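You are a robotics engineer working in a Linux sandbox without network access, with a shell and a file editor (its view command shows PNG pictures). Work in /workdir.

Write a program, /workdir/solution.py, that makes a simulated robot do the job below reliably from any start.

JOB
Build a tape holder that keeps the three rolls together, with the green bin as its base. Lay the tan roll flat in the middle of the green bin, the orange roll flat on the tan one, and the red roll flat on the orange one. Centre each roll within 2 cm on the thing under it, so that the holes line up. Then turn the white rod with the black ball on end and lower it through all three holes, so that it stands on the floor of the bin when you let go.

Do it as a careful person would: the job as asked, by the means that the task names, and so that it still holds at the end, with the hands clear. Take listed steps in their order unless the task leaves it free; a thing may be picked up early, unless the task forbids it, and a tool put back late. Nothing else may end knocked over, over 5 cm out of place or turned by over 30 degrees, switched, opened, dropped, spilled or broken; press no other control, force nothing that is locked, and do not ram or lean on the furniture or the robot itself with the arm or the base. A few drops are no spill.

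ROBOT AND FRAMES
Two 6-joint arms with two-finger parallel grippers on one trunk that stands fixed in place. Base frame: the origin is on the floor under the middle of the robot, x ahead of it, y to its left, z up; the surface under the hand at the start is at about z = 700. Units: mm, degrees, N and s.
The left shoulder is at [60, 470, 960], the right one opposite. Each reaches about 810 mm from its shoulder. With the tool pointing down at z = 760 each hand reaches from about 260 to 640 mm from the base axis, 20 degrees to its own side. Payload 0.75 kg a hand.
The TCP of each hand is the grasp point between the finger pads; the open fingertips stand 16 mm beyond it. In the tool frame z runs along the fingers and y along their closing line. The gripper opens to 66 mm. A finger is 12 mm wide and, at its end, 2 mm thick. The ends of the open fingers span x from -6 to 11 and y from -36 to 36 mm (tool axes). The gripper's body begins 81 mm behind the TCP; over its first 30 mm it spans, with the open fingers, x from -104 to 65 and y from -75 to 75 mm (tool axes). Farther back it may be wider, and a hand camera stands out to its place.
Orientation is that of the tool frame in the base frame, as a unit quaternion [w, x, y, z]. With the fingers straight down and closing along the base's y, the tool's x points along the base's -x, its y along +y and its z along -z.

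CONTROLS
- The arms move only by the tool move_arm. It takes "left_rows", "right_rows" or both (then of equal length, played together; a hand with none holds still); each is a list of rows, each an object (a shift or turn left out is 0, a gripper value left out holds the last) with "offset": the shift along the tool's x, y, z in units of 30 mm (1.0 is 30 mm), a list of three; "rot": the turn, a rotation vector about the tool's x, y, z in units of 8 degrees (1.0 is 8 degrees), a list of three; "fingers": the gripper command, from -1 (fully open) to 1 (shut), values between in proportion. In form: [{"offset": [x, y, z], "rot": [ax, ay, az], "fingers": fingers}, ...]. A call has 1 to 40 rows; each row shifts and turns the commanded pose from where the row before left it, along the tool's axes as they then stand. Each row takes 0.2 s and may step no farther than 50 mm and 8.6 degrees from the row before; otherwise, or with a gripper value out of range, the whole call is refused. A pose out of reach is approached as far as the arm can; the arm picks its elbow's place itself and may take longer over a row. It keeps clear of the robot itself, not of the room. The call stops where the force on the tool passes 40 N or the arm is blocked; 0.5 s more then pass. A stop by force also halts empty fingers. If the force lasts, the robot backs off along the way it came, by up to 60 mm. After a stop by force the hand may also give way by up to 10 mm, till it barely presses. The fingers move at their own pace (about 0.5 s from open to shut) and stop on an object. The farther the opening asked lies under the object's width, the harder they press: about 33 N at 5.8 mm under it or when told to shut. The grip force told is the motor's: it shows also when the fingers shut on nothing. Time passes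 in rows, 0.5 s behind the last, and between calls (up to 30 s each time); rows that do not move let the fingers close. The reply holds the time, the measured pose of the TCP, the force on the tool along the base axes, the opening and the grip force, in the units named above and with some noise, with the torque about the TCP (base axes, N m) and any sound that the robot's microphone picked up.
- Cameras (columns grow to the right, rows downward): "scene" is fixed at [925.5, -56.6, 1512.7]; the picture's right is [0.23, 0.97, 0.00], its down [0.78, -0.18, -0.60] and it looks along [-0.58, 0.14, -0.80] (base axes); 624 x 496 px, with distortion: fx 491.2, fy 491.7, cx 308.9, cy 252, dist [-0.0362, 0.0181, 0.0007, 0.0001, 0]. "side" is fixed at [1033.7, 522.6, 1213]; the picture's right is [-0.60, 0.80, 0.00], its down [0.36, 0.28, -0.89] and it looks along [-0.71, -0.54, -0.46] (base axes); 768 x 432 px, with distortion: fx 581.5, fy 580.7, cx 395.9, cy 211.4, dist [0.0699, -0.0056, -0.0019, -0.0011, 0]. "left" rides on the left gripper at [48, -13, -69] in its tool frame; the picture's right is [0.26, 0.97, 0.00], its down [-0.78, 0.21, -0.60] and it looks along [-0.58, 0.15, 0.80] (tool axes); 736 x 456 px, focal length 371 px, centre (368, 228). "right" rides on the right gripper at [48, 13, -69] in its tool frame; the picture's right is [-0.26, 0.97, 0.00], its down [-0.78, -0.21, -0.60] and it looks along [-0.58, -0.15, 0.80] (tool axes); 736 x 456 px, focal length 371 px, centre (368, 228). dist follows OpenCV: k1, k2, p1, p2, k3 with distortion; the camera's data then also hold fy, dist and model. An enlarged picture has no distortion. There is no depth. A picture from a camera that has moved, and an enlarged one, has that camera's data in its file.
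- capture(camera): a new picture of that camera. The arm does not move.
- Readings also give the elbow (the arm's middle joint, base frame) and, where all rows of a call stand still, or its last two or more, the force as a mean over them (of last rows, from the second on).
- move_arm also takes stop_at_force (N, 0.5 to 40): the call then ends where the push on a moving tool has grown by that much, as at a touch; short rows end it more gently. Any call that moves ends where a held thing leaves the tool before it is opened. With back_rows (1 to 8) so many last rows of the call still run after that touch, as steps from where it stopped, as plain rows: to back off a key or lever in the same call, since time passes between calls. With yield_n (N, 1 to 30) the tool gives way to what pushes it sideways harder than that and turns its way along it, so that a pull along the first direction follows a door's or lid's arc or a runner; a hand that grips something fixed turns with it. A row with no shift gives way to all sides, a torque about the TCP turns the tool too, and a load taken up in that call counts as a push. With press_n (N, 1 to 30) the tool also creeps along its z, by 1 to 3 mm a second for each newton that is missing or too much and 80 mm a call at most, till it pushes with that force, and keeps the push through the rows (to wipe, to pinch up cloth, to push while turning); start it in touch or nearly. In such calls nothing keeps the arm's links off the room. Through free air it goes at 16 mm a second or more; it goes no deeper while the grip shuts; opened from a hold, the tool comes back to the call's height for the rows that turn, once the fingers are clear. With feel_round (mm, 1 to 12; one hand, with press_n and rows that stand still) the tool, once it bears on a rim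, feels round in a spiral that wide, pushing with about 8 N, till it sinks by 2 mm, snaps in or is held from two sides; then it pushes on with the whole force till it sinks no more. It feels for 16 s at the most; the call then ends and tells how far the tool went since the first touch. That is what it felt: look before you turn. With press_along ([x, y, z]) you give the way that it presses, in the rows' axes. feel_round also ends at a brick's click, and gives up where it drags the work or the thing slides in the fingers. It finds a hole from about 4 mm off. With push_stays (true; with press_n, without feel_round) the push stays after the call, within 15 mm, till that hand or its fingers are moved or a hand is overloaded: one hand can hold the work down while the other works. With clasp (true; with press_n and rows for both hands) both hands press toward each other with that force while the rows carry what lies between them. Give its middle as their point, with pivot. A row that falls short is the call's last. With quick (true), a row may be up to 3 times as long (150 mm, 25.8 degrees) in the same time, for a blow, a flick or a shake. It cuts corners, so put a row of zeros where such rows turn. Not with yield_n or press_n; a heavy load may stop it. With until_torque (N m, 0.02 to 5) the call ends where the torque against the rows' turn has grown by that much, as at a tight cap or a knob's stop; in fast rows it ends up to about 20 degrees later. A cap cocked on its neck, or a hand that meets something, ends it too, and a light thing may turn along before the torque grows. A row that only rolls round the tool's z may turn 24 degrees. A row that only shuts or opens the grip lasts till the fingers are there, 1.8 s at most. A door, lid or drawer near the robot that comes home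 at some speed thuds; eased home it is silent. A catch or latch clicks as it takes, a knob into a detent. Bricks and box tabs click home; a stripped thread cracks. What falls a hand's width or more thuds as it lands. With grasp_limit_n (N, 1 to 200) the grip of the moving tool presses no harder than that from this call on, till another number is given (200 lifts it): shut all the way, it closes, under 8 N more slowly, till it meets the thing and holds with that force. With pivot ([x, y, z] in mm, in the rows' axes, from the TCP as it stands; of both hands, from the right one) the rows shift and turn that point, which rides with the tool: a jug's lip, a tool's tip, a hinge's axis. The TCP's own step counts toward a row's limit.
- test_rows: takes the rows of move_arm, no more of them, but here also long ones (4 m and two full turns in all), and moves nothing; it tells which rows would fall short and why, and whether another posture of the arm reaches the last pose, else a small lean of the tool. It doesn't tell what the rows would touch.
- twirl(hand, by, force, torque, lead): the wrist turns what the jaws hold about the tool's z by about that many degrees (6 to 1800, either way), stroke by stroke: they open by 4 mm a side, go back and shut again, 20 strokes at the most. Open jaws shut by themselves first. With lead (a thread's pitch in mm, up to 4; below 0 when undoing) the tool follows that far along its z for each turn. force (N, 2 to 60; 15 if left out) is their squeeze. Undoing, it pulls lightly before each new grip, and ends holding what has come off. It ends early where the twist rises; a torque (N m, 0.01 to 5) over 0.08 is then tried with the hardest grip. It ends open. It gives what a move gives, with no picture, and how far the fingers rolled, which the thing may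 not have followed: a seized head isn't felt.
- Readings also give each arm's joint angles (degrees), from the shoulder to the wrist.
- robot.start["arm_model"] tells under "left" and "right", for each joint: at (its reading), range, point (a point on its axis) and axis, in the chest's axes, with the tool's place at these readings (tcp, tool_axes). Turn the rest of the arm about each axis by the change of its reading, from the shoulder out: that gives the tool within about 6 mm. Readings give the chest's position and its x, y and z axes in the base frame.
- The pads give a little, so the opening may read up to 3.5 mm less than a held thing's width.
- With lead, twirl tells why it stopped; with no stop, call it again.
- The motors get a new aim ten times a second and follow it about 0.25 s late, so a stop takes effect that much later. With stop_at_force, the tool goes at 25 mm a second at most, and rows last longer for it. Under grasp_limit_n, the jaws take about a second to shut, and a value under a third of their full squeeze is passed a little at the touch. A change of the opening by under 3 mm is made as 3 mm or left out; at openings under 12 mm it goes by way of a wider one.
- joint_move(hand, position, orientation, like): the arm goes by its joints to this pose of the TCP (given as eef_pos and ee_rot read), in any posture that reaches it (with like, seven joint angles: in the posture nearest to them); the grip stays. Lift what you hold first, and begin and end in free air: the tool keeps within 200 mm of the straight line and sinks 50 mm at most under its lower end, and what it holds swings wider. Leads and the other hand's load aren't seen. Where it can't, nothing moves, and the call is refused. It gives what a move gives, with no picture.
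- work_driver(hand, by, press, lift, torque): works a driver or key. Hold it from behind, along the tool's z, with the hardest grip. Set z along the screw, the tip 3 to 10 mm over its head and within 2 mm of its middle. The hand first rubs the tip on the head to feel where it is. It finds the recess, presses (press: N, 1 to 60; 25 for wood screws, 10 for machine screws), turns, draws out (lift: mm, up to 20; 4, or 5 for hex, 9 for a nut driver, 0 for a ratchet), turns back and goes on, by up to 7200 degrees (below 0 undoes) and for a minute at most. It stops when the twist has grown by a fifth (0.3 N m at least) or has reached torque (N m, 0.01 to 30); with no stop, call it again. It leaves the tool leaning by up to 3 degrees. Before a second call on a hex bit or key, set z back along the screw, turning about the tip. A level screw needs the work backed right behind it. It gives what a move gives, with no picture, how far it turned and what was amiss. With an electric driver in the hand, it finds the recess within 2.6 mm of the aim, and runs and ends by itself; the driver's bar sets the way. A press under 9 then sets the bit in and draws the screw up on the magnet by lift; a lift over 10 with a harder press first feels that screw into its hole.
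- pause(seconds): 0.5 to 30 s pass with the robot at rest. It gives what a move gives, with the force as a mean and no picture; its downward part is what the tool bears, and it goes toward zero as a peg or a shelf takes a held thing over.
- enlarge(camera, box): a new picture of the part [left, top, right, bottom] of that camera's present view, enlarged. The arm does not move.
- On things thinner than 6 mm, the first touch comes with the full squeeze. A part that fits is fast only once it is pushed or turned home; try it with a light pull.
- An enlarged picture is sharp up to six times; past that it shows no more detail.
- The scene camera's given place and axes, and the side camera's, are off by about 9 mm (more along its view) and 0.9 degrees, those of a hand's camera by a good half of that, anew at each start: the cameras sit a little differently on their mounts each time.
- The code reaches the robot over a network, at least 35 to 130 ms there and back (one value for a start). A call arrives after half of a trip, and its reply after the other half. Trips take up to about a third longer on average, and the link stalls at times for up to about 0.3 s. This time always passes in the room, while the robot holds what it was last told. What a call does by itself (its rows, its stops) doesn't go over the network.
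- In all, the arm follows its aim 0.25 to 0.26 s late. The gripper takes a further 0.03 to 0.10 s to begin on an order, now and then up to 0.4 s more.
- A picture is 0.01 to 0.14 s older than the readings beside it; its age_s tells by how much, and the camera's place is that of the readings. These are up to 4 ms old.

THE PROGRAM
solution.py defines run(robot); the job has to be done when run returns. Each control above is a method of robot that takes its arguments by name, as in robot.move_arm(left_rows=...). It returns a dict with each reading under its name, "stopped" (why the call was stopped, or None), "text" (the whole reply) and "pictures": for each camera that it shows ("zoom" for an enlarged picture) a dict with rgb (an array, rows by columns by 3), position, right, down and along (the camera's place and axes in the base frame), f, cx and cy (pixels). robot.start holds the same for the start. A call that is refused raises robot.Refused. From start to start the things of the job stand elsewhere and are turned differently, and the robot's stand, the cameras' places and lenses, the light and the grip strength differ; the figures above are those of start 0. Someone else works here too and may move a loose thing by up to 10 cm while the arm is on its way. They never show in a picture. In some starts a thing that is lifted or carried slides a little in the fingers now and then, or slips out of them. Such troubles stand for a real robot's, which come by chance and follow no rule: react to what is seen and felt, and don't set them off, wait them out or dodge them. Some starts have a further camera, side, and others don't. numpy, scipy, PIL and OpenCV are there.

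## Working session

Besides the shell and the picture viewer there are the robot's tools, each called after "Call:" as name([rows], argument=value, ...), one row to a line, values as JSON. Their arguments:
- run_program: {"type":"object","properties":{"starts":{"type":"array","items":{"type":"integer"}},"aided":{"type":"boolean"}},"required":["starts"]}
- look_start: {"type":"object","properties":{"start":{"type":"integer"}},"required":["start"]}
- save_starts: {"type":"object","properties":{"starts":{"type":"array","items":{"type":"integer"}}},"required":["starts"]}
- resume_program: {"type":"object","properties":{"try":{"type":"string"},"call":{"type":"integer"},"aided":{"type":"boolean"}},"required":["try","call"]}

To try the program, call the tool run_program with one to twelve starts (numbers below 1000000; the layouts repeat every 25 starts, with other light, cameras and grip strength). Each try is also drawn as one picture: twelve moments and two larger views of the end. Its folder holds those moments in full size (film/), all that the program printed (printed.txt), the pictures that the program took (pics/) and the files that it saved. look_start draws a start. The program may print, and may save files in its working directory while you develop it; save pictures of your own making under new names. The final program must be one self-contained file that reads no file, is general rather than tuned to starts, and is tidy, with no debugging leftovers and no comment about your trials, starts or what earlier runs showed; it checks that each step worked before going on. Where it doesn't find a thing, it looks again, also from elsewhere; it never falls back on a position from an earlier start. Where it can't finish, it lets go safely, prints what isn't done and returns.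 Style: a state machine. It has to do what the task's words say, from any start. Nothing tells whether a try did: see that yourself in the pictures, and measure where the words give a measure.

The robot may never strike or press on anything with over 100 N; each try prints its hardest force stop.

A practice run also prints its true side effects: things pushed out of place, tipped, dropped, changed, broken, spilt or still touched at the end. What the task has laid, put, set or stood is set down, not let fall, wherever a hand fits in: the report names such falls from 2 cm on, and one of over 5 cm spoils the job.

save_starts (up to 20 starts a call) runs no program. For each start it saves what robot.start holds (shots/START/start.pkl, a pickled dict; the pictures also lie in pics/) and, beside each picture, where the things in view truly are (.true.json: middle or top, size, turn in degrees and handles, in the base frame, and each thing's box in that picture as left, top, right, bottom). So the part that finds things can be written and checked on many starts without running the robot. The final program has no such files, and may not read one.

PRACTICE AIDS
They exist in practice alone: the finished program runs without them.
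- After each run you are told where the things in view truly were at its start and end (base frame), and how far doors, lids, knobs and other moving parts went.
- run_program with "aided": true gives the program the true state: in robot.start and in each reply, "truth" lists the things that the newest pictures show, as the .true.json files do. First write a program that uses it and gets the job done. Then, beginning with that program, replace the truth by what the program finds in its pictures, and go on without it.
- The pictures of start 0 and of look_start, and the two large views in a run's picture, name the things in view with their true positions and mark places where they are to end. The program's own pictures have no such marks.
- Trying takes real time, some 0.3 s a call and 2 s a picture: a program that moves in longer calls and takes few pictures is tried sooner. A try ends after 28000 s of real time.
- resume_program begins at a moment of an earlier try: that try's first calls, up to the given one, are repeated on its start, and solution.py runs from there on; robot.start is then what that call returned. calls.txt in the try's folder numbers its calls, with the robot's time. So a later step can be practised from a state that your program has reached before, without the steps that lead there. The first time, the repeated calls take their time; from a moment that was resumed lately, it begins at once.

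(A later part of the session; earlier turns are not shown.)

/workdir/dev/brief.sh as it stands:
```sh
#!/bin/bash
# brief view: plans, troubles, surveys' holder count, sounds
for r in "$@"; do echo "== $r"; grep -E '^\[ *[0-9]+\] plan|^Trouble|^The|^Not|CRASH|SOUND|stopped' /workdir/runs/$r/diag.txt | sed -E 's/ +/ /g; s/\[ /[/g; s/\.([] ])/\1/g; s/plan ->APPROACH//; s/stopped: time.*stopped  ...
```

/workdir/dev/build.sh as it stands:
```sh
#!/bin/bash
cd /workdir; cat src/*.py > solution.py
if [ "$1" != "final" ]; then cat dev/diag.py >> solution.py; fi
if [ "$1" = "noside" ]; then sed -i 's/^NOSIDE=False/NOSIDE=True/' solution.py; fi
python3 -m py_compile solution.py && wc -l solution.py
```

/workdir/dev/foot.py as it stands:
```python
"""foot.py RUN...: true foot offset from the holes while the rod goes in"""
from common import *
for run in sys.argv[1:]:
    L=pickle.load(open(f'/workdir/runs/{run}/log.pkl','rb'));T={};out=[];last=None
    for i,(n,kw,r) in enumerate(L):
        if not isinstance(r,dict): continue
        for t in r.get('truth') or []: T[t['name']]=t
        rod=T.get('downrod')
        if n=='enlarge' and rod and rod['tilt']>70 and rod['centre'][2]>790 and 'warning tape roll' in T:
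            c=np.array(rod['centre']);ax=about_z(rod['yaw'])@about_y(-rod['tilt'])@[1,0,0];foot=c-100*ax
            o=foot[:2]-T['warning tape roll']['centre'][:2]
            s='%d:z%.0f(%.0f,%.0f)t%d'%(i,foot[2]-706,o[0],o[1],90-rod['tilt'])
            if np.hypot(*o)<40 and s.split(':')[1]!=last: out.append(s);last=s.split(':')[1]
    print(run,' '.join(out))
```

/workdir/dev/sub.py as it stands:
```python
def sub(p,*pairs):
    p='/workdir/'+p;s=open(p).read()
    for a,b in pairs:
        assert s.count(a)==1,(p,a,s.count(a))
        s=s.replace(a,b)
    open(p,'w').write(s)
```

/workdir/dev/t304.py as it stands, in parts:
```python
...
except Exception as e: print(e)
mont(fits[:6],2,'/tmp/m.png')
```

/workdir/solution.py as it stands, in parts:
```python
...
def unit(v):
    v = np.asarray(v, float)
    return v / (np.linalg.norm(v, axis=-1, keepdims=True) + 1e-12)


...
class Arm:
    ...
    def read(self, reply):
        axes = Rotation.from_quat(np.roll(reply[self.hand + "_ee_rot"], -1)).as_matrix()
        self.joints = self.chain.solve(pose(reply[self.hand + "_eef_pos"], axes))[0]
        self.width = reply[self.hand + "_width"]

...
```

Call:
run_program(starts=[308,309,310,311,312,313,314,315,316,317,318,319], aided=true)

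```text
start 308: the program ran to its end; ended at 271 s after 202 calls; force stops 0; side effects: none; picture: runs/034_start308/film.png
truly, at the start (base frame, mm): tape roll middle [435.0, 275.0, 724.0], turned 42.0 degrees; first green parts bin top [430.0, 61.0, 706.0], turned -90.0 degrees; marking tape roll middle [437.0, -198.0, 725.0], turned 26.0 degrees; warning tape roll middle [581.0, -180.0, 724.0], turned -2.0 degrees; downrod middle [572.0, 146.0, 721.0], turned -105.0 degrees; parts bin middle [430.0, 61.0, 730.0], turned -90.0 degrees
truly, at the end (base frame, mm): tape roll middle [438.0, 63.0, 730.0], turned 127.0 degrees; marking tape roll middle [435.0, 65.0, 779.0], turned 165.0 degrees; warning tape roll middle [437.0, 65.0, 828.0], turned 90.0 degrees; downrod middle [438.0, 63.0, 806.0], turned 22.0 degrees
The tape holder is built.
cpu 52 s False

start 309: the program ran to its end; ended at 331 s after 218 calls; force stops 0; side effects: none; picture: runs/034_start309/film.png
truly, at the start (base frame, mm): tape roll middle [343.0, 408.0, 724.0], turned 174.0 degrees; first green parts bin top [339.0, 145.0, 706.0], turned 94.0 degrees; marking tape roll middle [376.0, -38.0, 725.0], turned -29.0 degrees; warning tape roll middle [568.0, -78.0, 724.0], turned 12.0 degrees; downrod middle [522.0, 314.0, 721.0], turned 16.0 degrees; parts bin middle [339.0, 145.0, 730.0], turned 94.0 degrees
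truly, at the end (base frame, mm): tape roll middle [330.0, 141.0, 730.0], turned 131.0 degrees; marking tape roll middle [332.0, 138.0, 779.0], turned -49.0 degrees; warning tape roll middle [335.0, 136.0, 828.0], turned 20.0 degrees; downrod middle [332.0, 136.0, 806.0], turned -84.0 degrees; parts bin middle [332.0, 141.0, 730.0], turned 95.0 degrees
truly, parts that move: front side flap of the eighth fan carton turns from 0 (shut) to 194 (open) degrees: 190.5 at the start, 190.5 to 190.5 on the way, 190.5 at the end
Trouble in CARRY: the right arm was stopped in row 11 (right hand): the held thing left the tool; the commanded pose is now the measured one
Trouble in LIFT: the left arm was stopped in row 16 (left hand): the held thing left the tool; the commanded pose is now the measured one
The tape holder is built.
cpu 69 s False

start 310: the program ran to its end; ended at 270 s after 197 calls; force stops 0; side effects: none; picture: runs/034_start310/film.png
truly, at the start (base frame, mm): tape roll middle [370.0, -11.0, 724.0], turned -90.0 degrees; first green parts bin top [463.0, -202.0, 706.0], turned 41.0 degrees; marking tape roll middle [354.0, -408.0, 725.0], turned -72.0 degrees; warning tape roll middle [543.0, -430.0, 724.0], turned 73.0 degrees; downrod middle [453.0, 111.0, 721.0], turned -10.0 degrees; parts bin middle [463.0, -202.0, 730.0], turned 41.0 degrees
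truly, at the end (base frame, mm): tape roll middle [459.0, -199.0, 730.0], turned -104.0 degrees; marking tape roll middle [462.0, -202.0, 779.0], turned -32.0 degrees; warning tape roll middle [460.0, -201.0, 828.0], turned 99.0 degrees; downrod middle [459.0, -202.0, 806.0], turned 6.0 degrees; parts bin middle [459.0, -202.0, 730.0], turned 40.0 degrees
The tape holder is built.
cpu 54 s False

start 311: the program ran to its end; ended at 226 s after 165 calls; force stops 0; side effects: none; picture: runs/034_start311/film.png
truly, at the start (base frame, mm): tape roll middle [344.0, 288.0, 724.0], turned 106.0 degrees; first green parts bin top [344.0, 70.0, 706.0], turned -91.0 degrees; marking tape roll middle [418.0, -220.0, 725.0], turned -14.0 degrees; warning tape roll middle [552.0, -67.0, 724.0], turned -175.0 degrees; downrod middle [571.0, 242.0, 721.0], turned -92.0 degrees; parts bin middle [344.0, 70.0, 730.0], turned -91.0 degrees; tape measure middle [700.0, -172.0, 733.0], turned -90.0 degrees
truly, at the end (base frame, mm): tape roll middle [337.0, 69.0, 730.0], turned 16.0 degrees; marking tape roll middle [336.0, 69.0, 779.0], turned -128.0 degrees; warning tape roll middle [337.0, 70.0, 828.0], turned -149.0 degrees; downrod middle [336.0, 70.0, 806.0], turned 149.0 degrees
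The tape holder is built.
cpu 45 s False

start 312: the program ran to its end; ended at 233 s after 163 calls; force stops 0; side effects: none; picture: runs/034_start312/film.png
truly, at the start (base frame, mm): tape roll middle [374.0, 233.0, 724.0], turned -12.0 degrees; first green parts bin top [380.0, -44.0, 706.0], turned -90.0 degrees; marking tape roll middle [397.0, -245.0, 725.0], turned -76.0 degrees; warning tape roll middle [541.0, -88.0, 724.0], turned -177.0 degrees; downrod middle [580.0, 131.0, 721.0], turned 166.0 degrees; parts bin middle [380.0, -44.0, 730.0], turned -90.0 degrees; tape measure middle [750.0, -244.0, 733.0], turned -90.0 degrees
truly, at the end (base frame, mm): tape roll middle [367.0, -39.0, 730.0], turned 91.0 degrees; marking tape roll middle [368.0, -40.0, 779.0], turned 25.0 degrees; warning tape roll middle [370.0, -42.0, 828.0], turned -161.0 degrees; downrod middle [366.0, -42.0, 806.0], turned -133.0 degrees
The tape holder is built.
cpu 44 s False

start 313: the program ran to its end; ended at 275 s after 201 calls; force stops 0; side effects: none; picture: runs/034_start313/film.png
truly, at the start (base frame, mm): tape roll middle [367.0, 306.0, 724.0], turned -157.0 degrees; first green parts bin top [380.0, 71.0, 706.0], turned -90.0 degrees; marking tape roll middle [443.0, -215.0, 725.0], turned -70.0 degrees; warning tape roll middle [554.0, 13.0, 724.0], turned -151.0 degrees; downrod middle [613.0, 279.0, 721.0], turned -145.0 degrees; parts bin middle [380.0, 71.0, 730.0], turned -90.0 degrees
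truly, at the end (base frame, mm): tape roll middle [374.0, 68.0, 730.0], turned 129.0 degrees; marking tape roll middle [374.0, 67.0, 779.0], turned 164.0 degrees; warning tape roll middle [375.0, 66.0, 828.0], turned -160.0 degrees; downrod middle [373.0, 67.0, 806.0], turned -178.0 degrees
Trouble in APPROACH: the left hand's camera doesn't show the rod where it was
The tape holder is built.
cpu 53 s False

start 314: the program ran to its end; ended at 293 s after 197 calls; force stops 0; side effects: none; picture: runs/034_start314/film.png
truly, at the start (base frame, mm): tape roll middle [412.0, 281.0, 724.0], turned 153.0 degrees; first green parts bin top [420.0, 57.0, 706.0], turned -1.0 degrees; marking tape roll middle [411.0, -166.0, 725.0], turned 84.0 degrees; warning tape roll middle [587.0, -120.0, 724.0], turned 143.0 degrees; downrod middle [615.0, 233.0, 721.0], turned 61.0 degrees; parts bin middle [420.0, 57.0, 730.0], turned -1.0 degrees
truly, at the end (base frame, mm): tape roll middle [422.0, 61.0, 730.0], turned 179.0 degrees; marking tape roll middle [421.0, 57.0, 779.0], turned 32.0 degrees; warning tape roll middle [422.0, 60.0, 828.0], turned -166.0 degrees; downrod middle [421.0, 58.0, 806.0], turned 175.0 degrees
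The tape holder is built.
cpu 55 s False

start 315: the program ran to its end; ended at 241 s after 150 calls; force stops 0; side effects: none; picture: runs/034_start315/film.png
truly, at the start (base frame, mm): tape roll middle [378.0, 328.0, 724.0], turned 91.0 degrees; first green parts bin top [489.0, 41.0, 706.0], turned -171.0 degrees; marking tape roll middle [355.0, -197.0, 725.0], turned 121.0 degrees; warning tape roll middle [579.0, -148.0, 724.0], turned 17.0 degrees; downrod middle [547.0, 303.0, 721.0], turned 160.0 degrees; parts bin middle [489.0, 41.0, 730.0], turned -171.0 degrees
truly, at the end (base frame, mm): tape roll middle [488.0, 44.0, 730.0], turned 148.0 degrees; marking tape roll middle [488.0, 43.0, 779.0], turned -31.0 degrees; warning tape roll middle [488.0, 44.0, 828.0], turned 5.0 degrees; downrod middle [490.0, 44.0, 806.0], turned 154.0 degrees
The tape holder is built.
cpu 48 s False

start 316: the program ran to its end; ended at 258 s after 188 calls; force stops 0; side effects: none; picture: runs/034_start316/film.png
truly, at the start (base frame, mm): tape roll middle [378.0, 346.0, 724.0], turned 67.0 degrees; first green parts bin top [337.0, 43.0, 706.0], turned 77.0 degrees; marking tape roll middle [392.0, -187.0, 725.0], turned -18.0 degrees; warning tape roll middle [583.0, -249.0, 724.0], turned -119.0 degrees; downrod middle [618.0, 190.0, 721.0], turned -71.0 degrees; parts bin middle [337.0, 43.0, 730.0], turned 77.0 degrees
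truly, at the end (base frame, mm): tape roll middle [333.0, 41.0, 730.0], turned 6.0 degrees; first green parts bin top [335.0, 41.0, 706.0], turned 77.0 degrees; marking tape roll middle [337.0, 40.0, 779.0], turned -103.0 degrees; warning tape roll middle [336.0, 39.0, 828.0], turned -76.0 degrees; downrod middle [335.0, 39.0, 806.0], turned -95.0 degrees
truly, parts that move: front side flap of the ninth fan carton turns from 0 (shut) to 194 (open) degrees: 194 at the start, 194 to 194 on the way, 194 at the end
Trouble in APPROACH: the left hand's camera doesn't show the tan roll where it was
The tape holder is built.
cpu 51 s False

start 317: the program ran to its end; ended at 237 s after 160 calls; force stops 0; side effects: none; picture: runs/034_start317/film.png
truly, at the start (base frame, mm): tape roll middle [390.0, 288.0, 724.0], turned 100.0 degrees; first green parts bin top [368.0, 17.0, 706.0], turned -10.0 degrees; marking tape roll middle [365.0, -192.0, 725.0], turned 147.0 degrees; warning tape roll middle [586.0, -176.0, 724.0], turned 38.0 degrees; downrod middle [556.0, 221.0, 721.0], turned 52.0 degrees; parts bin middle [368.0, 17.0, 730.0], turned -10.0 degrees
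truly, at the end (base frame, mm): tape roll middle [373.0, 17.0, 730.0], turned 98.0 degrees; marking tape roll middle [375.0, 19.0, 779.0], turned -10.0 degrees; warning tape roll middle [376.0, 19.0, 828.0], turned 70.0 degrees; downrod middle [373.0, 16.0, 806.0], turned 94.0 degrees
The tape holder is built.
cpu 44 s False

start 318: the program ran to its end; ended at 233 s after 155 calls; force stops 0; side effects: none; picture: runs/034_start318/film.png
truly, at the start (base frame, mm): tape roll middle [353.0, 296.0, 724.0], turned 106.0 degrees; first green parts bin top [370.0, 84.0, 706.0], turned -99.0 degrees; marking tape roll middle [374.0, -132.0, 725.0], turned 115.0 degrees; warning tape roll middle [584.0, -211.0, 724.0], turned -167.0 degrees; downrod middle [544.0, 306.0, 721.0], turned 27.0 degrees; parts bin middle [370.0, 84.0, 730.0], turned -99.0 degrees; tape measure middle [750.0, -134.0, 733.0], turned -90.0 degrees
truly, at the end (base frame, mm): tape roll middle [362.0, 81.0, 730.0], turned 9.0 degrees; marking tape roll middle [362.0, 81.0, 779.0], turned 153.0 degrees; warning tape roll middle [362.0, 83.0, 828.0], turned -128.0 degrees; downrod middle [360.0, 83.0, 806.0], turned 155.0 degrees
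The tape holder is built.
cpu 46 s False

start 319: the program ran to its end; ended at 276 s after 196 calls; force stops 0; side effects: none; picture: runs/034_start319/film.png
truly, at the start (base frame, mm): tape roll middle [398.0, 150.0, 724.0], turned -9.0 degrees; first green parts bin top [367.0, -51.0, 706.0], turned 4.0 degrees; marking tape roll middle [358.0, -229.0, 725.0], turned -4.0 degrees; warning tape roll middle [548.0, -337.0, 724.0], turned -125.0 degrees; downrod middle [578.0, 28.0, 721.0], turned 4.0 degrees; parts bin middle [367.0, -51.0, 730.0], turned 4.0 degrees
truly, at the end (base frame, mm): tape roll middle [365.0, -49.0, 730.0], turned 149.0 degrees; marking tape roll middle [362.0, -52.0, 779.0], turned 5.0 degrees; warning tape roll middle [362.0, -51.0, 828.0], turned -80.0 degrees; downrod middle [361.0, -52.0, 806.0], turned -26.0 degrees
The tape holder is built.
cpu 55 s False
```

```bash
cd /workdir; cd dev; python3 foot.py 034_start{308..319} | cut -c1-170; cd ..; for r in 313 316; do grep -B1 "Trouble in APPR" runs/034_start$r/diag.txt | cut -c1-220; done; for r in 034_start{308..319}; do echo -n "$r: "; grep -E "^\[.*release" runs/$r/diag.txt | grep -oE "inbin\[[^]]*\]" | tr '\n' ' ' | sed 's/inbin//g; s/  */ /g'; echo; done; dev/brief.sh 034_start309
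```

```text
034_start308 176:z180(4,-1)t1 181:z161(-1,1)t1 184:z120(1,0)t0 187:z78(1,0)t0 190:z34(-1,3)t1 194:z0(1,-2)t0
034_start309 191:z183(1,3)t-2 197:z169(-1,-1)t1 200:z119(-1,3)t1 203:z78(-2,1)t1 206:z33(-4,0)t1 210:z0(-3,-1)t1 215:z0(-3,0)t0
034_start310 173:z189(5,-4)t0 176:z167(4,-1)t1 179:z123(2,2)t0 182:z78(2,2)t0 185:z35(0,-1)t1 189:z1(-0,-0)t1 194:z0(-1,-1)t0
034_start311 141:z178(5,-2)t1 146:z121(-2,2)t0 150:z75(-0,3)t1 153:z36(0,-1)t0 157:z0(0,-2)t0 162:z0(-1,0)t0
034_start312 137:z177(10,1)t1 142:z160(-0,0)t1 145:z120(1,0)t0 148:z77(-2,2)t1 151:z30(-4,2)t1 155:z1(-1,-1)t0 160:z0(-4,0)t0
034_start313 175:z187(2,3)t-2 177:z188(2,2)t-2 180:z171(-1,1)t0 183:z119(0,2)t0 186:z80(-1,-1)t0 189:z33(1,2)t0 193:z0(0,1)t0 198:z0(-2,1)t0
034_start314 173:z180(-1,5)t2 176:z165(0,0)t0 179:z121(-0,2)t-1 182:z76(0,-0)t0 185:z32(1,1)t0 189:z0(1,1)t-1 194:z0(-1,-2)t0
034_start315 126:z175(-5,-3)t1 131:z118(1,0)t0 134:z75(-1,-0)t0 137:z32(0,-0)t0 141:z0(2,0)t0
034_start316 164:z181(3,-3)t-1 167:z167(2,-1)t0 170:z122(1,0)t0 173:z78(1,0)t0 176:z32(0,0)t0 180:z0(-1,0)t1 185:z0(-1,0)t0
034_start317 135:z181(-2,4)t1 138:z166(-1,-0)t1 141:z120(-4,-2)t1 144:z76(-1,-1)t1 147:z34(-1,-0)t1 151:z0(-3,-3)t1 156:z0(-3,-3)t0
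034_start318 131:z186(-4,-2)t0 134:z170(2,-3)t1 137:z117(0,-1)t1 140:z78(1,-2)t1 143:z33(-1,-1)t1 147:z0(-1,-0)t1 152:z0(-2,0)t0
034_start319 170:z179(4,-1)t1 173:z163(-0,0)t1 176:z120(-3,1)t1 180:z73(-5,2)t2 184:z29(-3,3)t2 188:z1(-2,-1)t2 193:z0(-1,-1)t0
[120] approach->TROUBLE  w55.9 tool[549.  236.4 806.8] off[ 0.5 -0.9  1.1 -1.3 -0.2 -3.2] rem[-0.  0. -0.] true[652.0, 214.0, 721.0] tilt0 est-true[-37.5  65.   -0. ] tilt0.0
Trouble in APPROACH: the left hand's camera doesn't show the rod where it was
[ 13] approach->TROUBLE  w43.9 tool[421.3 350.5 776.8] off[-0.5 -0.8  1.   1.3 -1.6 -1.9] rem[-0.6 -0.1 -0.3] true[310.0, 355.0, 724.0] tilt0 est-true[66.7 -9.2 -0. ] tilt0.0
Trouble in APPROACH: the left hand's camera doesn't show the tan roll where it was
034_start308: [1. 1. 0.] [-1. -2. 49.] [-1. 0. 98.] [-223.8 69.9 -9. ] [ 1. 1. 76.] 
034_start309: [0.1 2. 0. ] [-3. 0.3 49. ] [-5.2 -2.6 98. ] [-5. 0.4 76. ] 
034_start310: [1.9 2.3 0. ] [ 2.3 -1.9 49. ] [ 0.8 -0.6 98. ] [116.4 202.5 -9. ] [ 0. 0. 76.] 
034_start311: [-1.9 -3.1 0. ] [-1.9 -3.1 49. ] [-2.9 -2.1 98. ] [-2.9 -3.1 76. ] 
034_start312: [ 1. -2. 0.] [ 2. -1. 49.] [ 4. 0.9 98. ] [ 2.9 -3.1 76. ] 
034_start313: [-0. -2. 0.] [-0. -2. 49.] [ 1. -1. 98.] [-197.4 205.5 -9. ] [-0.1 -3. 76. ] 
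034_start314: [-1. 2. 0.] [-2. -2. 49.] [-1. 1. 98.] [136. 232.4 -9. ] [-2. -1. 76.] 
034_start315: [0.1 1. 0. ] [ 0.1 1. 49. ] [ 0.1 1. 98. ] [-1.8 1.3 76. ] 
034_start316: [-0.4 1.9 0. ] [-0.7 -1.2 49. ] [-0.7 -1.2 98. ] [ 207.8 -126.5 -9. ] [-1.9 -0.4 76. ] 
034_start317: [0. 0. 0.] [ 1.6 2.3 49. ] [ 2.4 3.5 98. ] [ 0. 0. 76.] 
034_start318: [-2.7 -2.4 0. ] [-2.6 -2.5 49. ] [-4.6 -2.8 98. ] [-4.1 -5.8 76. ] 
034_start319: [1.1 0.9 0. ] [-2.2 -1.8 49. ] [-2.1 -0.8 98. ] [105.7 187.5 -10. ] [-3.2 -1.7 76. ] 
== 034_start309
[9]  tan roll left pick[321 87 -0 -0]
[47]  orange roll left pick[555 74 -0 0]
[87]  red roll right spot [388 -24] pick[603 -129 0 20]
 stopped in row 11 (right hand): the held thing left the tool; the commanded pose is now the measured one
Trouble in CARRY: the right arm was stopped in row 11 (right hand): the held thing left the tool; the commanded pose is now the me
[116]  red roll left pick[643 -19 0 -25]
[154]  rod left pick[553 151 8 10]
 stopped in row 16 (left hand): the held thing left the tool; the commanded pose is now the measured one
Trouble in LIFT: the left arm was stopped in row 16 (left hand): the held thing left the tool; the commanded pose is now the measu
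[173]  rod left pick[584 151 -0 10]
The tape holder is built.
```

```bash
cd /workdir && dev/build.sh final && diff -r old/src_032 src; awk 'length>120{print FILENAME": "FNR}' solution.py; grep -nE "open\(|pickle|truth|start [0-9]|trial|debug|TODO" solution.py; python3 -m pyflakes solution.py 2>&1 | head; cp solution.py old/final_035.py
```

```text
1991 solution.py
diff -r old/src_032/c_things.py src/c_things.py
216c216
<         count = 30 if np.linalg.norm(eye) > 110 else 60
---
>         count = round((30 if np.linalg.norm(eye) > 110 else 60) * min(1.5 * np.hypot(*unit(eye)[1:]), 1))
diff -r old/src_032/d_fit.py src/d_fit.py
69c69
<         if colour == "white":  # The tube is shiny, and dark where it mirrors a finger.
---
>         if colour == "white":  # The tube is shiny, and dark where it mirrors a finger. Its background may be grey.
71c71,72
<             inner, outer = np.maximum(inner, 0.6 * np.roll(pale, gap, 1)), np.roll(pale, -gap, 1)
---
>             outer = np.roll(pale, -gap, 1) * (1 - inner * ramp(darkening, 0.08, 0.35))
>             inner = np.maximum(inner, 0.6 * np.roll(pale, gap, 1))
76c77,78
<         if colour not in ("black", "grey"):  # Where a black finger covers a thing, that isn't its edge.
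---
>         from_afar = colour == "white" and view.depth(self.thing.position) > 500
>         if colour not in ("black", "grey") and not from_afar:  # Where a finger covers a thing, that isn't its edge.
diff -r old/src_032/g_arm.py src/g_arm.py
119c119
<         for _ in range(3):
---
>         for share in (1, 0.7, 0.5):  # Ever less, as the joints may overshoot.
121c121
<                 self.go(tool)
---
>                 self.go(blend(self.tool, tool, share))
diff -r old/src_032/h_world.py src/h_world.py
273c273,276
<         view.body.pose = best[1] if best else believed
---
>         refine = functools.partial(self.adjust, [view], {view.body: [5, 5, 5, 2, 2, 2]}, (3, 1.5), shift=2.0)
>         if best:
>             view.body.pose = best[1]
>             refine()
277c280
<         self.adjust([view], {view.body: [5, 5, 5, 2, 2, 2]}, (3, 1.5), shift=2.0)
---
>         refine()
297d299
<         view.body.pose = np.eye(4)
299c301,302
<             fit = Fit([(view, thing)], {thing: [6, 2, 8, 4, 8, 4]}, (10, 6, 3, 1.5))
---
>             view.body.pose = np.eye(4)  # The fit moves the tool, so that the thing turns about the fingers.
>             fit = Fit([(view, thing)], {view.body: [6, 2, 8, 5, 8, 5]}, (10, 6, 3, 1.5))
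301,302c304,306
<                 change = difference(thing.pose, guesses[0]) * [0.2, 0.2, 0.2, 0.4, 0.4, 0.4]
<                 options.append((fit.merit() - np.linalg.norm(change), thing.pose))
---
>                 held = inverse(view.body.pose) @ thing.pose
>                 change = difference(held, guesses[0]) * [0.2, 0.2, 0.2, 0.4, 0.4, 0.4]
>                 options.append((fit.merit() - np.linalg.norm(change), held))
python3.13: No module named pyflakes
```

```bash
cd /workdir/dev && python3 - <<'EOF'
from sub import sub
sub('src/c_things.py',
("""        count = round((30 if np.linalg.norm(eye) > 110 else 60) * min(1.5 * np.hypot(*unit(eye)[1:]), 1))
""","""        foreshortening = min(1.5 * np.hypot(*unit(eye)[1:]), 1)
        count = round((30 if np.linalg.norm(eye) > 110 else 60) * foreshortening)
"""))
EOF
cd .. && dev/build.sh final && cp solution.py old/final_035.py
```

```text
1992 solution.py
```

Call:
run_program(starts=[420,421,422,423,424,425,426,427,428,429,430,431])

```text
start 420: the program ran to its end; ended at 301 s after 231 calls; force stops 0; side effects: none; picture: runs/035_start420/film.png
truly, at the start (base frame, mm): tape roll middle [318.0, 326.0, 724.0], turned -93.0 degrees; first green parts bin top [318.0, 108.0, 706.0], turned -169.0 degrees; marking tape roll middle [310.0, -180.0, 725.0], turned 41.0 degrees; warning tape roll middle [505.0, -56.0, 724.0], turned -142.0 degrees; downrod middle [533.0, 297.0, 721.0], turned 19.0 degrees; parts bin middle [318.0, 108.0, 730.0], turned -169.0 degrees; tape measure middle [700.0, -107.0, 733.0], turned -90.0 degrees
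truly, at the end (base frame, mm): tape roll middle [316.0, 113.0, 730.0], turned -62.0 degrees; marking tape roll middle [317.0, 110.0, 779.0], turned -64.0 degrees; warning tape roll middle [318.0, 111.0, 828.0], turned -43.0 degrees; downrod middle [317.0, 111.0, 806.0], turned 179.0 degrees; parts bin middle [317.0, 111.0, 730.0], turned -170.0 degrees
Trouble in APPROACH: the right hand's camera doesn't show the red roll where it was
The tape holder is built.

start 421: the program ran to its end; ended at 269 s after 220 calls; force stops 0; side effects: none; picture: runs/035_start421/film.png
truly, at the start (base frame, mm): tape roll middle [351.0, 218.0, 724.0], turned 104.0 degrees; first green parts bin top [348.0, 50.0, 706.0], turned -90.0 degrees; marking tape roll middle [362.0, -125.0, 725.0], turned 8.0 degrees; warning tape roll middle [527.0, -233.0, 724.0], turned 31.0 degrees; downrod middle [603.0, 230.0, 721.0], turned -145.0 degrees; parts bin middle [348.0, 50.0, 730.0], turned -90.0 degrees; tape measure middle [718.0, -150.0, 733.0], turned -90.0 degrees
truly, at the end (base frame, mm): tape roll middle [338.0, 48.0, 730.0], turned 20.0 degrees; marking tape roll middle [340.0, 49.0, 779.0], turned -52.0 degrees; warning tape roll middle [342.0, 48.0, 828.0], turned 156.0 degrees; downrod middle [341.0, 47.0, 806.0], turned 155.0 degrees
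The tape holder is built.

start 422: the program ran to its end; ended at 296 s after 267 calls; force stops 0; side effects: none; picture: runs/035_start422/film.png
truly, at the start (base frame, mm): tape roll middle [346.0, 248.0, 724.0], turned 154.0 degrees; first green parts bin top [403.0, -4.0, 706.0], turned -179.0 degrees; marking tape roll middle [307.0, -153.0, 725.0], turned 169.0 degrees; warning tape roll middle [577.0, -253.0, 724.0], turned 74.0 degrees; downrod middle [559.0, 91.0, 721.0], turned -99.0 degrees; parts bin middle [403.0, -4.0, 730.0], turned -179.0 degrees; tape measure middle [700.0, -243.0, 733.0], turned -90.0 degrees
truly, at the end (base frame, mm): tape roll middle [402.0, 2.0, 730.0], turned -37.0 degrees; marking tape roll middle [402.0, -2.0, 779.0], turned 0.0 degrees; warning tape roll middle [401.0, -1.0, 828.0], turned 105.0 degrees; downrod middle [402.0, -2.0, 806.0], turned -61.0 degrees
The tape holder is built.

start 423: the program ran to its end; ended at 374 s after 320 calls; force stops 0; side effects: none; picture: runs/035_start423/film.png
truly, at the start (base frame, mm): tape roll middle [434.0, 119.0, 724.0], turned 91.0 degrees; first green parts bin top [430.0, -62.0, 706.0], turned -90.0 degrees; marking tape roll middle [391.0, -242.0, 725.0], turned -2.0 degrees; warning tape roll middle [550.0, -263.0, 724.0], turned 98.0 degrees; downrod middle [614.0, 161.0, 721.0], turned 142.0 degrees; parts bin middle [430.0, -62.0, 730.0], turned -90.0 degrees
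truly, at the end (base frame, mm): tape roll middle [426.0, -60.0, 730.0], turned 55.0 degrees; first green parts bin top [427.0, -60.0, 706.0], turned -89.0 degrees; marking tape roll middle [429.0, -59.0, 779.0], turned -161.0 degrees; warning tape roll middle [427.0, -60.0, 828.0], turned 167.0 degrees; downrod middle [428.0, -61.0, 806.0], turned -8.0 degrees
Trouble in APPROACH: the left hand's camera doesn't show the tan roll where it was
Trouble in CARRY: the right arm was stopped in row 1 (right hand): the held thing left the tool; the commanded pose is now the measured one
Trouble in CARRY: the right arm was stopped in row 23 (right hand): the held thing left the tool; the commanded pose is now the measured one
The tape holder is built.

start 424: the program ran to its end; ended at 346 s after 296 calls; force stops 0; side effects: none; picture: runs/035_start424/film.png
truly, at the start (base frame, mm): tape roll middle [332.0, 191.0, 724.0], turned 139.0 degrees; first green parts bin top [330.0, 11.0, 706.0], turned 163.0 degrees; marking tape roll middle [337.0, -217.0, 725.0], turned 97.0 degrees; warning tape roll middle [478.0, -252.0, 724.0], turned -113.0 degrees; downrod middle [567.0, 233.0, 721.0], turned -81.0 degrees; tape measure middle [700.0, -204.0, 733.0], turned -90.0 degrees; parts bin middle [330.0, 11.0, 730.0], turned 163.0 degrees
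truly, at the end (base frame, mm): tape roll middle [330.0, 15.0, 730.0], turned 127.0 degrees; marking tape roll middle [328.0, 13.0, 779.0], turned 55.0 degrees; warning tape roll middle [329.0, 15.0, 828.0], turned -170.0 degrees; downrod middle [330.0, 12.0, 806.0], turned 150.0 degrees
Trouble in CARRY: the left arm was stopped in row 5 (left hand): the held thing left the tool; the commanded pose is now the measured one
Trouble in APPROACH: the left hand's camera doesn't show the tan roll where it was
The tape holder is built.

start 425: the program ran to its end; ended at 294 s after 236 calls; force stops 0; side effects: none; picture: runs/035_start425/film.png
truly, at the start (base frame, mm): tape roll middle [399.0, 306.0, 724.0], turned 146.0 degrees; first green parts bin top [425.0, 69.0, 706.0], turned 160.0 degrees; marking tape roll middle [349.0, -123.0, 725.0], turned 112.0 degrees; warning tape roll middle [617.0, -86.0, 724.0], turned 75.0 degrees; downrod middle [574.0, 274.0, 721.0], turned -132.0 degrees; parts bin middle [425.0, 69.0, 730.0], turned 160.0 degrees
truly, at the end (base frame, mm): tape roll middle [432.0, 75.0, 730.0], turned 161.0 degrees; marking tape roll middle [434.0, 74.0, 779.0], turned 126.0 degrees; warning tape roll middle [434.0, 74.0, 828.0], turned 84.0 degrees; downrod middle [433.0, 71.0, 806.0], turned -94.0 degrees
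The tape holder is built.

start 426: the program ran to its end; ended at 251 s after 221 calls; force stops 0; side effects: none; picture: runs/035_start426/film.png
truly, at the start (base frame, mm): tape roll middle [312.0, 306.0, 724.0], turned -58.0 degrees; first green parts bin top [330.0, 23.0, 706.0], turned -90.0 degrees; marking tape roll middle [305.0, -136.0, 725.0], turned -173.0 degrees; warning tape roll middle [566.0, -196.0, 724.0], turned -22.0 degrees; downrod middle [575.0, 143.0, 721.0], turned 134.0 degrees; parts bin middle [330.0, 23.0, 730.0], turned -90.0 degrees
truly, at the end (base frame, mm): tape roll middle [324.0, 22.0, 730.0], turned -90.0 degrees; marking tape roll middle [328.0, 23.0, 779.0], turned 126.0 degrees; warning tape roll middle [326.0, 22.0, 828.0], turned 18.0 degrees; downrod middle [325.0, 20.0, 806.0], turned 145.0 degrees
The tape holder is built.

start 427: the program ran to its end; ended at 241 s after 212 calls; force stops 0; side effects: none; picture: runs/035_start427/film.png
truly, at the start (base frame, mm): tape roll middle [379.0, 184.0, 724.0], turned -48.0 degrees; first green parts bin top [368.0, -39.0, 706.0], turned -102.0 degrees; marking tape roll middle [367.0, -300.0, 725.0], turned -89.0 degrees; warning tape roll middle [625.0, -288.0, 724.0], turned 0.0 degrees; downrod middle [569.0, 204.0, 721.0], turned 153.0 degrees; parts bin middle [368.0, -39.0, 730.0], turned -102.0 degrees
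truly, at the end (base frame, mm): tape roll middle [361.0, -33.0, 730.0], turned 44.0 degrees; marking tape roll middle [360.0, -31.0, 779.0], turned 8.0 degrees; warning tape roll middle [362.0, -31.0, 828.0], turned 33.0 degrees; downrod middle [363.0, -31.0, 806.0], turned 163.0 degrees
The tape holder is built.

start 428: the program ran to its end; ended at 256 s after 207 calls; force stops 0; side effects: none; picture: runs/035_start428/film.png
truly, at the start (base frame, mm): tape roll middle [344.0, 265.0, 724.0], turned -168.0 degrees; first green parts bin top [326.0, 55.0, 706.0], turned 6.0 degrees; marking tape roll middle [349.0, -133.0, 725.0], turned -54.0 degrees; warning tape roll middle [539.0, -66.0, 724.0], turned -21.0 degrees; downrod middle [511.0, 257.0, 721.0], turned 128.0 degrees; parts bin middle [326.0, 55.0, 730.0], turned 6.0 degrees
truly, at the end (base frame, mm): tape roll middle [328.0, 60.0, 730.0], turned -175.0 degrees; marking tape roll middle [329.0, 58.0, 779.0], turned 149.0 degrees; warning tape roll middle [329.0, 58.0, 828.0], turned 2.0 degrees; downrod middle [327.0, 59.0, 806.0], turned 102.0 degrees
The tape holder is built.

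start 429: the program ran to its end; ended at 252 s after 215 calls; force stops 0; side effects: none; picture: runs/035_start429/film.png
truly, at the start (base frame, mm): tape roll middle [384.0, 119.0, 724.0], turned 151.0 degrees; first green parts bin top [385.0, -70.0, 706.0], turned -154.0 degrees; marking tape roll middle [362.0, -262.0, 725.0], turned 94.0 degrees; warning tape roll middle [551.0, -300.0, 724.0], turned -125.0 degrees; downrod middle [546.0, 131.0, 721.0], turned 90.0 degrees; parts bin middle [385.0, -70.0, 730.0], turned -154.0 degrees; tape measure middle [750.0, -294.0, 733.0], turned -90.0 degrees
truly, at the end (base frame, mm): tape roll middle [381.0, -63.0, 730.0], turned -154.0 degrees; first green parts bin top [382.0, -65.0, 706.0], turned -154.0 degrees; marking tape roll middle [382.0, -65.0, 779.0], turned 98.0 degrees; warning tape roll middle [382.0, -64.0, 828.0], turned -91.0 degrees; downrod middle [382.0, -65.0, 806.0], turned -175.0 degrees
The tape holder is built.

start 430: the program ran to its end; ended at 428 s after 357 calls; force stops 0; side effects: none; picture: runs/035_start430/film.png
truly, at the start (base frame, mm): tape roll middle [324.0, 312.0, 724.0], turned 49.0 degrees; first green parts bin top [475.0, 81.0, 706.0], turned -172.0 degrees; marking tape roll middle [376.0, -215.0, 725.0], turned 157.0 degrees; warning tape roll middle [562.0, -197.0, 724.0], turned 96.0 degrees; downrod middle [470.0, 298.0, 721.0], turned -74.0 degrees; parts bin middle [475.0, 81.0, 730.0], turned -172.0 degrees
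truly, at the end (base frame, mm): tape roll middle [471.0, 90.0, 730.0], turned -64.0 degrees; marking tape roll middle [471.0, 90.0, 779.0], turned -101.0 degrees; warning tape roll middle [471.0, 88.0, 828.0], turned 132.0 degrees; downrod middle [471.0, 87.0, 806.0], turned 114.0 degrees
Trouble in APPROACH: the right hand's camera doesn't show the orange roll where it was
The tape holder is built.

start 431: the program ran to its end; ended at 248 s after 209 calls; force stops 0; side effects: none; picture: runs/035_start431/film.png
truly, at the start (base frame, mm): tape roll middle [333.0, 260.0, 724.0], turned -134.0 degrees; first green parts bin top [330.0, 8.0, 706.0], turned -90.0 degrees; marking tape roll middle [308.0, -236.0, 725.0], turned -148.0 degrees; warning tape roll middle [573.0, -192.0, 724.0], turned -56.0 degrees; downrod middle [502.0, 178.0, 721.0], turned -64.0 degrees; parts bin middle [330.0, 8.0, 730.0], turned -90.0 degrees; tape measure middle [700.0, -192.0, 733.0], turned -90.0 degrees
truly, at the end (base frame, mm): tape roll middle [327.0, 9.0, 730.0], turned 125.0 degrees; marking tape roll middle [331.0, 9.0, 779.0], turned 126.0 degrees; warning tape roll middle [329.0, 9.0, 828.0], turned -25.0 degrees; downrod middle [327.0, 7.0, 806.0], turned 146.0 degrees
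The tape holder is built.
```

```bash
cd /workdir && ls runs/035_start420 runs/035_start420/film; python3 - <<'EOF'
import cv2,glob,numpy as np
ims=[]
for s in range(420,432):
    fs=sorted(glob.glob(f'/workdir/runs/035_start{s}/pics/*_zoom.png'),key=lambda f:int(f.split('/')[-1].split('_')[0]))
    sc=sorted(glob.glob(f'/workdir/runs/035_start{s}/pics/*_side.png'),key=lambda f:int(f.split('/')[-1].split('_')[0]))
    row=[]
    for f,w in((fs[-2],330),(sc[-1],470)):
        im=cv2.imread(f);k=min(w/im.shape[1],265/im.shape[0]);im=cv2.resize(im,None,fx=k,fy=k,interpolation=cv2.INTER_AREA)
        c=np.zeros((266,w,3),np.uint8);c[:im.shape[0],:im.shape[1]]=im[:266,:w];row.append(c)
    r=np.hstack(row);cv2.putText(r,str(s),(4,20),0,0.7,(0,255,255),2);ims.append(r)
cv2.imwrite('/tmp/m.png',np.vstack([np.hstack(ims[i:i+3]) for i in range(0,12,3)]))
EOF
```

```text
runs/035_start420:
calls.txt
film
film.png
pics
printed.txt
solution.py

runs/035_start420/film:
00_0s.png
01_28s.png
02_41s.png
03_66s.png
04_82s.png
05_103s.png
06_127s.png
07_160s.png
08_187s.png
09_225s.png
10_264s.png
11_301s.png
```

View /tmp/m.png

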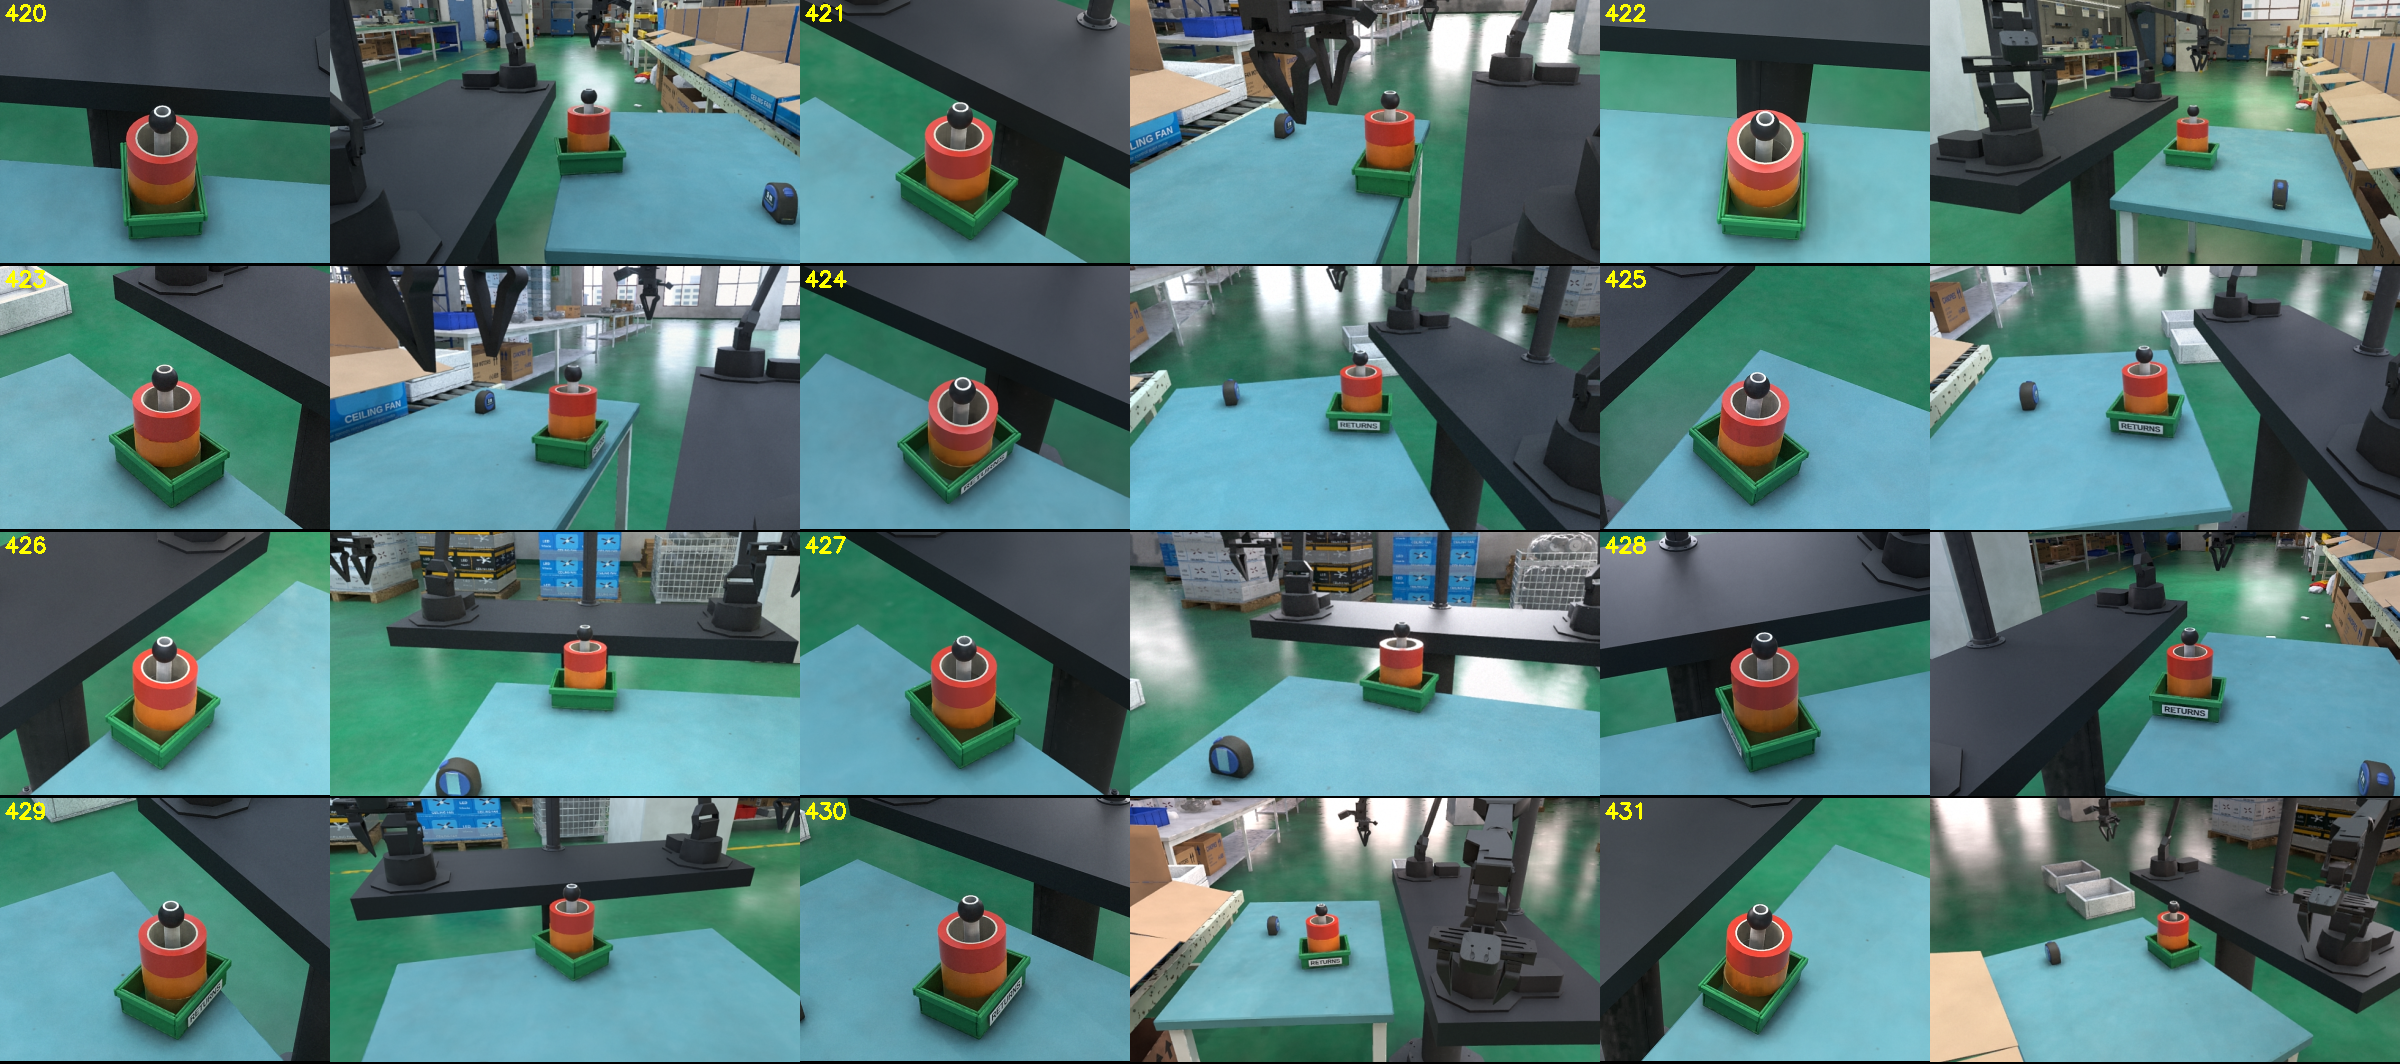

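View /workdir/runs/035_start423/film.png

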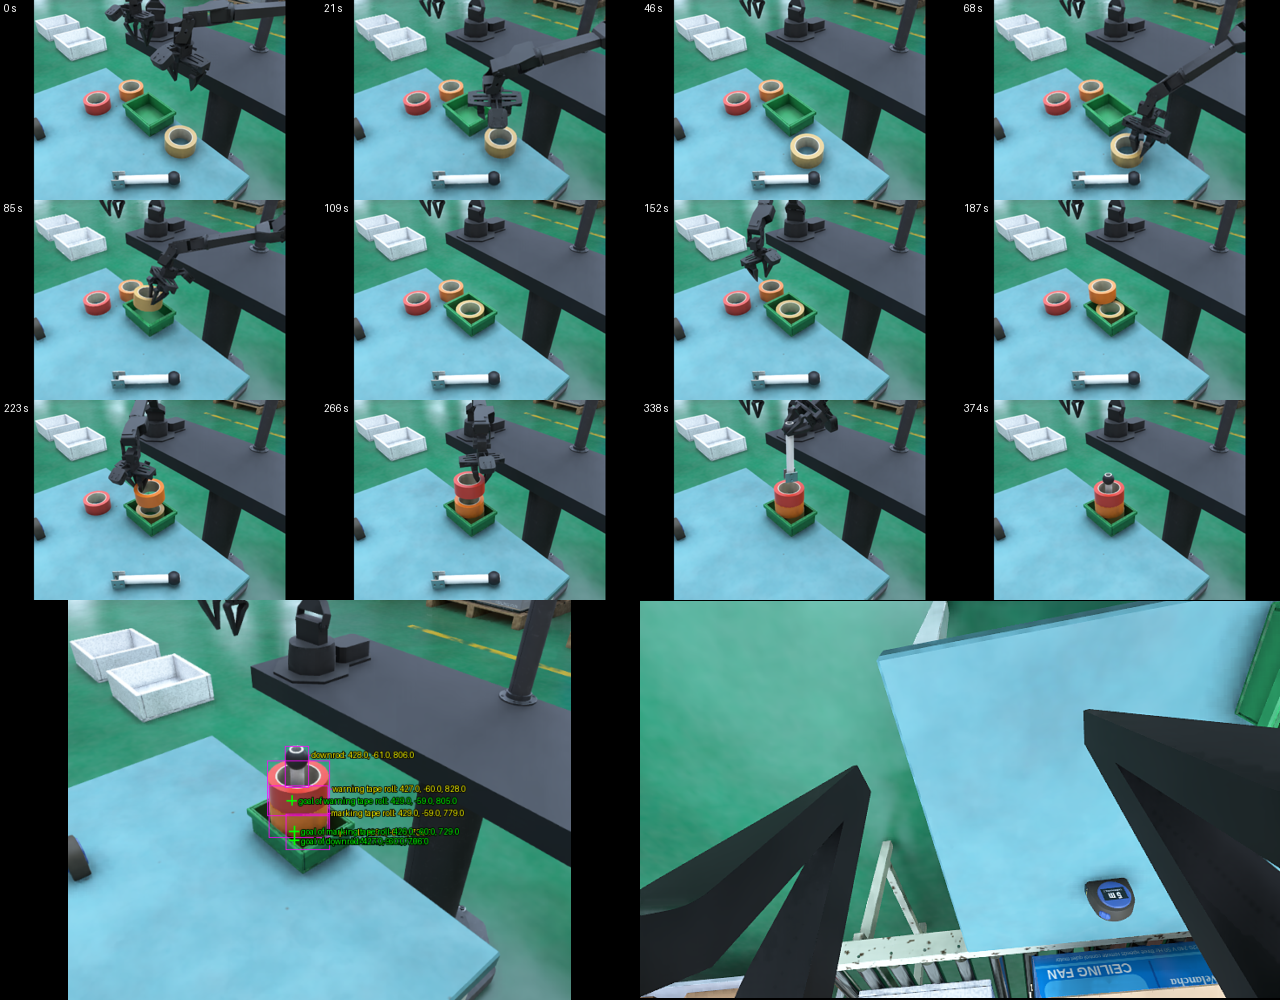

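```bash
cd /workdir && cmp solution.py old/final_035.py && echo identical && python3 -c "import ast;ast.parse(open('solution.py').read());print('parses')" && wc -l solution.py && grep -nE "open\(|truth|pickle|imwrite|imread|\.save\(|np\.load" solution.py; ls -d */ | head -30
```

```text
identical
parses
1992 solution.py
__pycache__/
dev/
old/
pics/
runs/
shots/
src/
start0/
```

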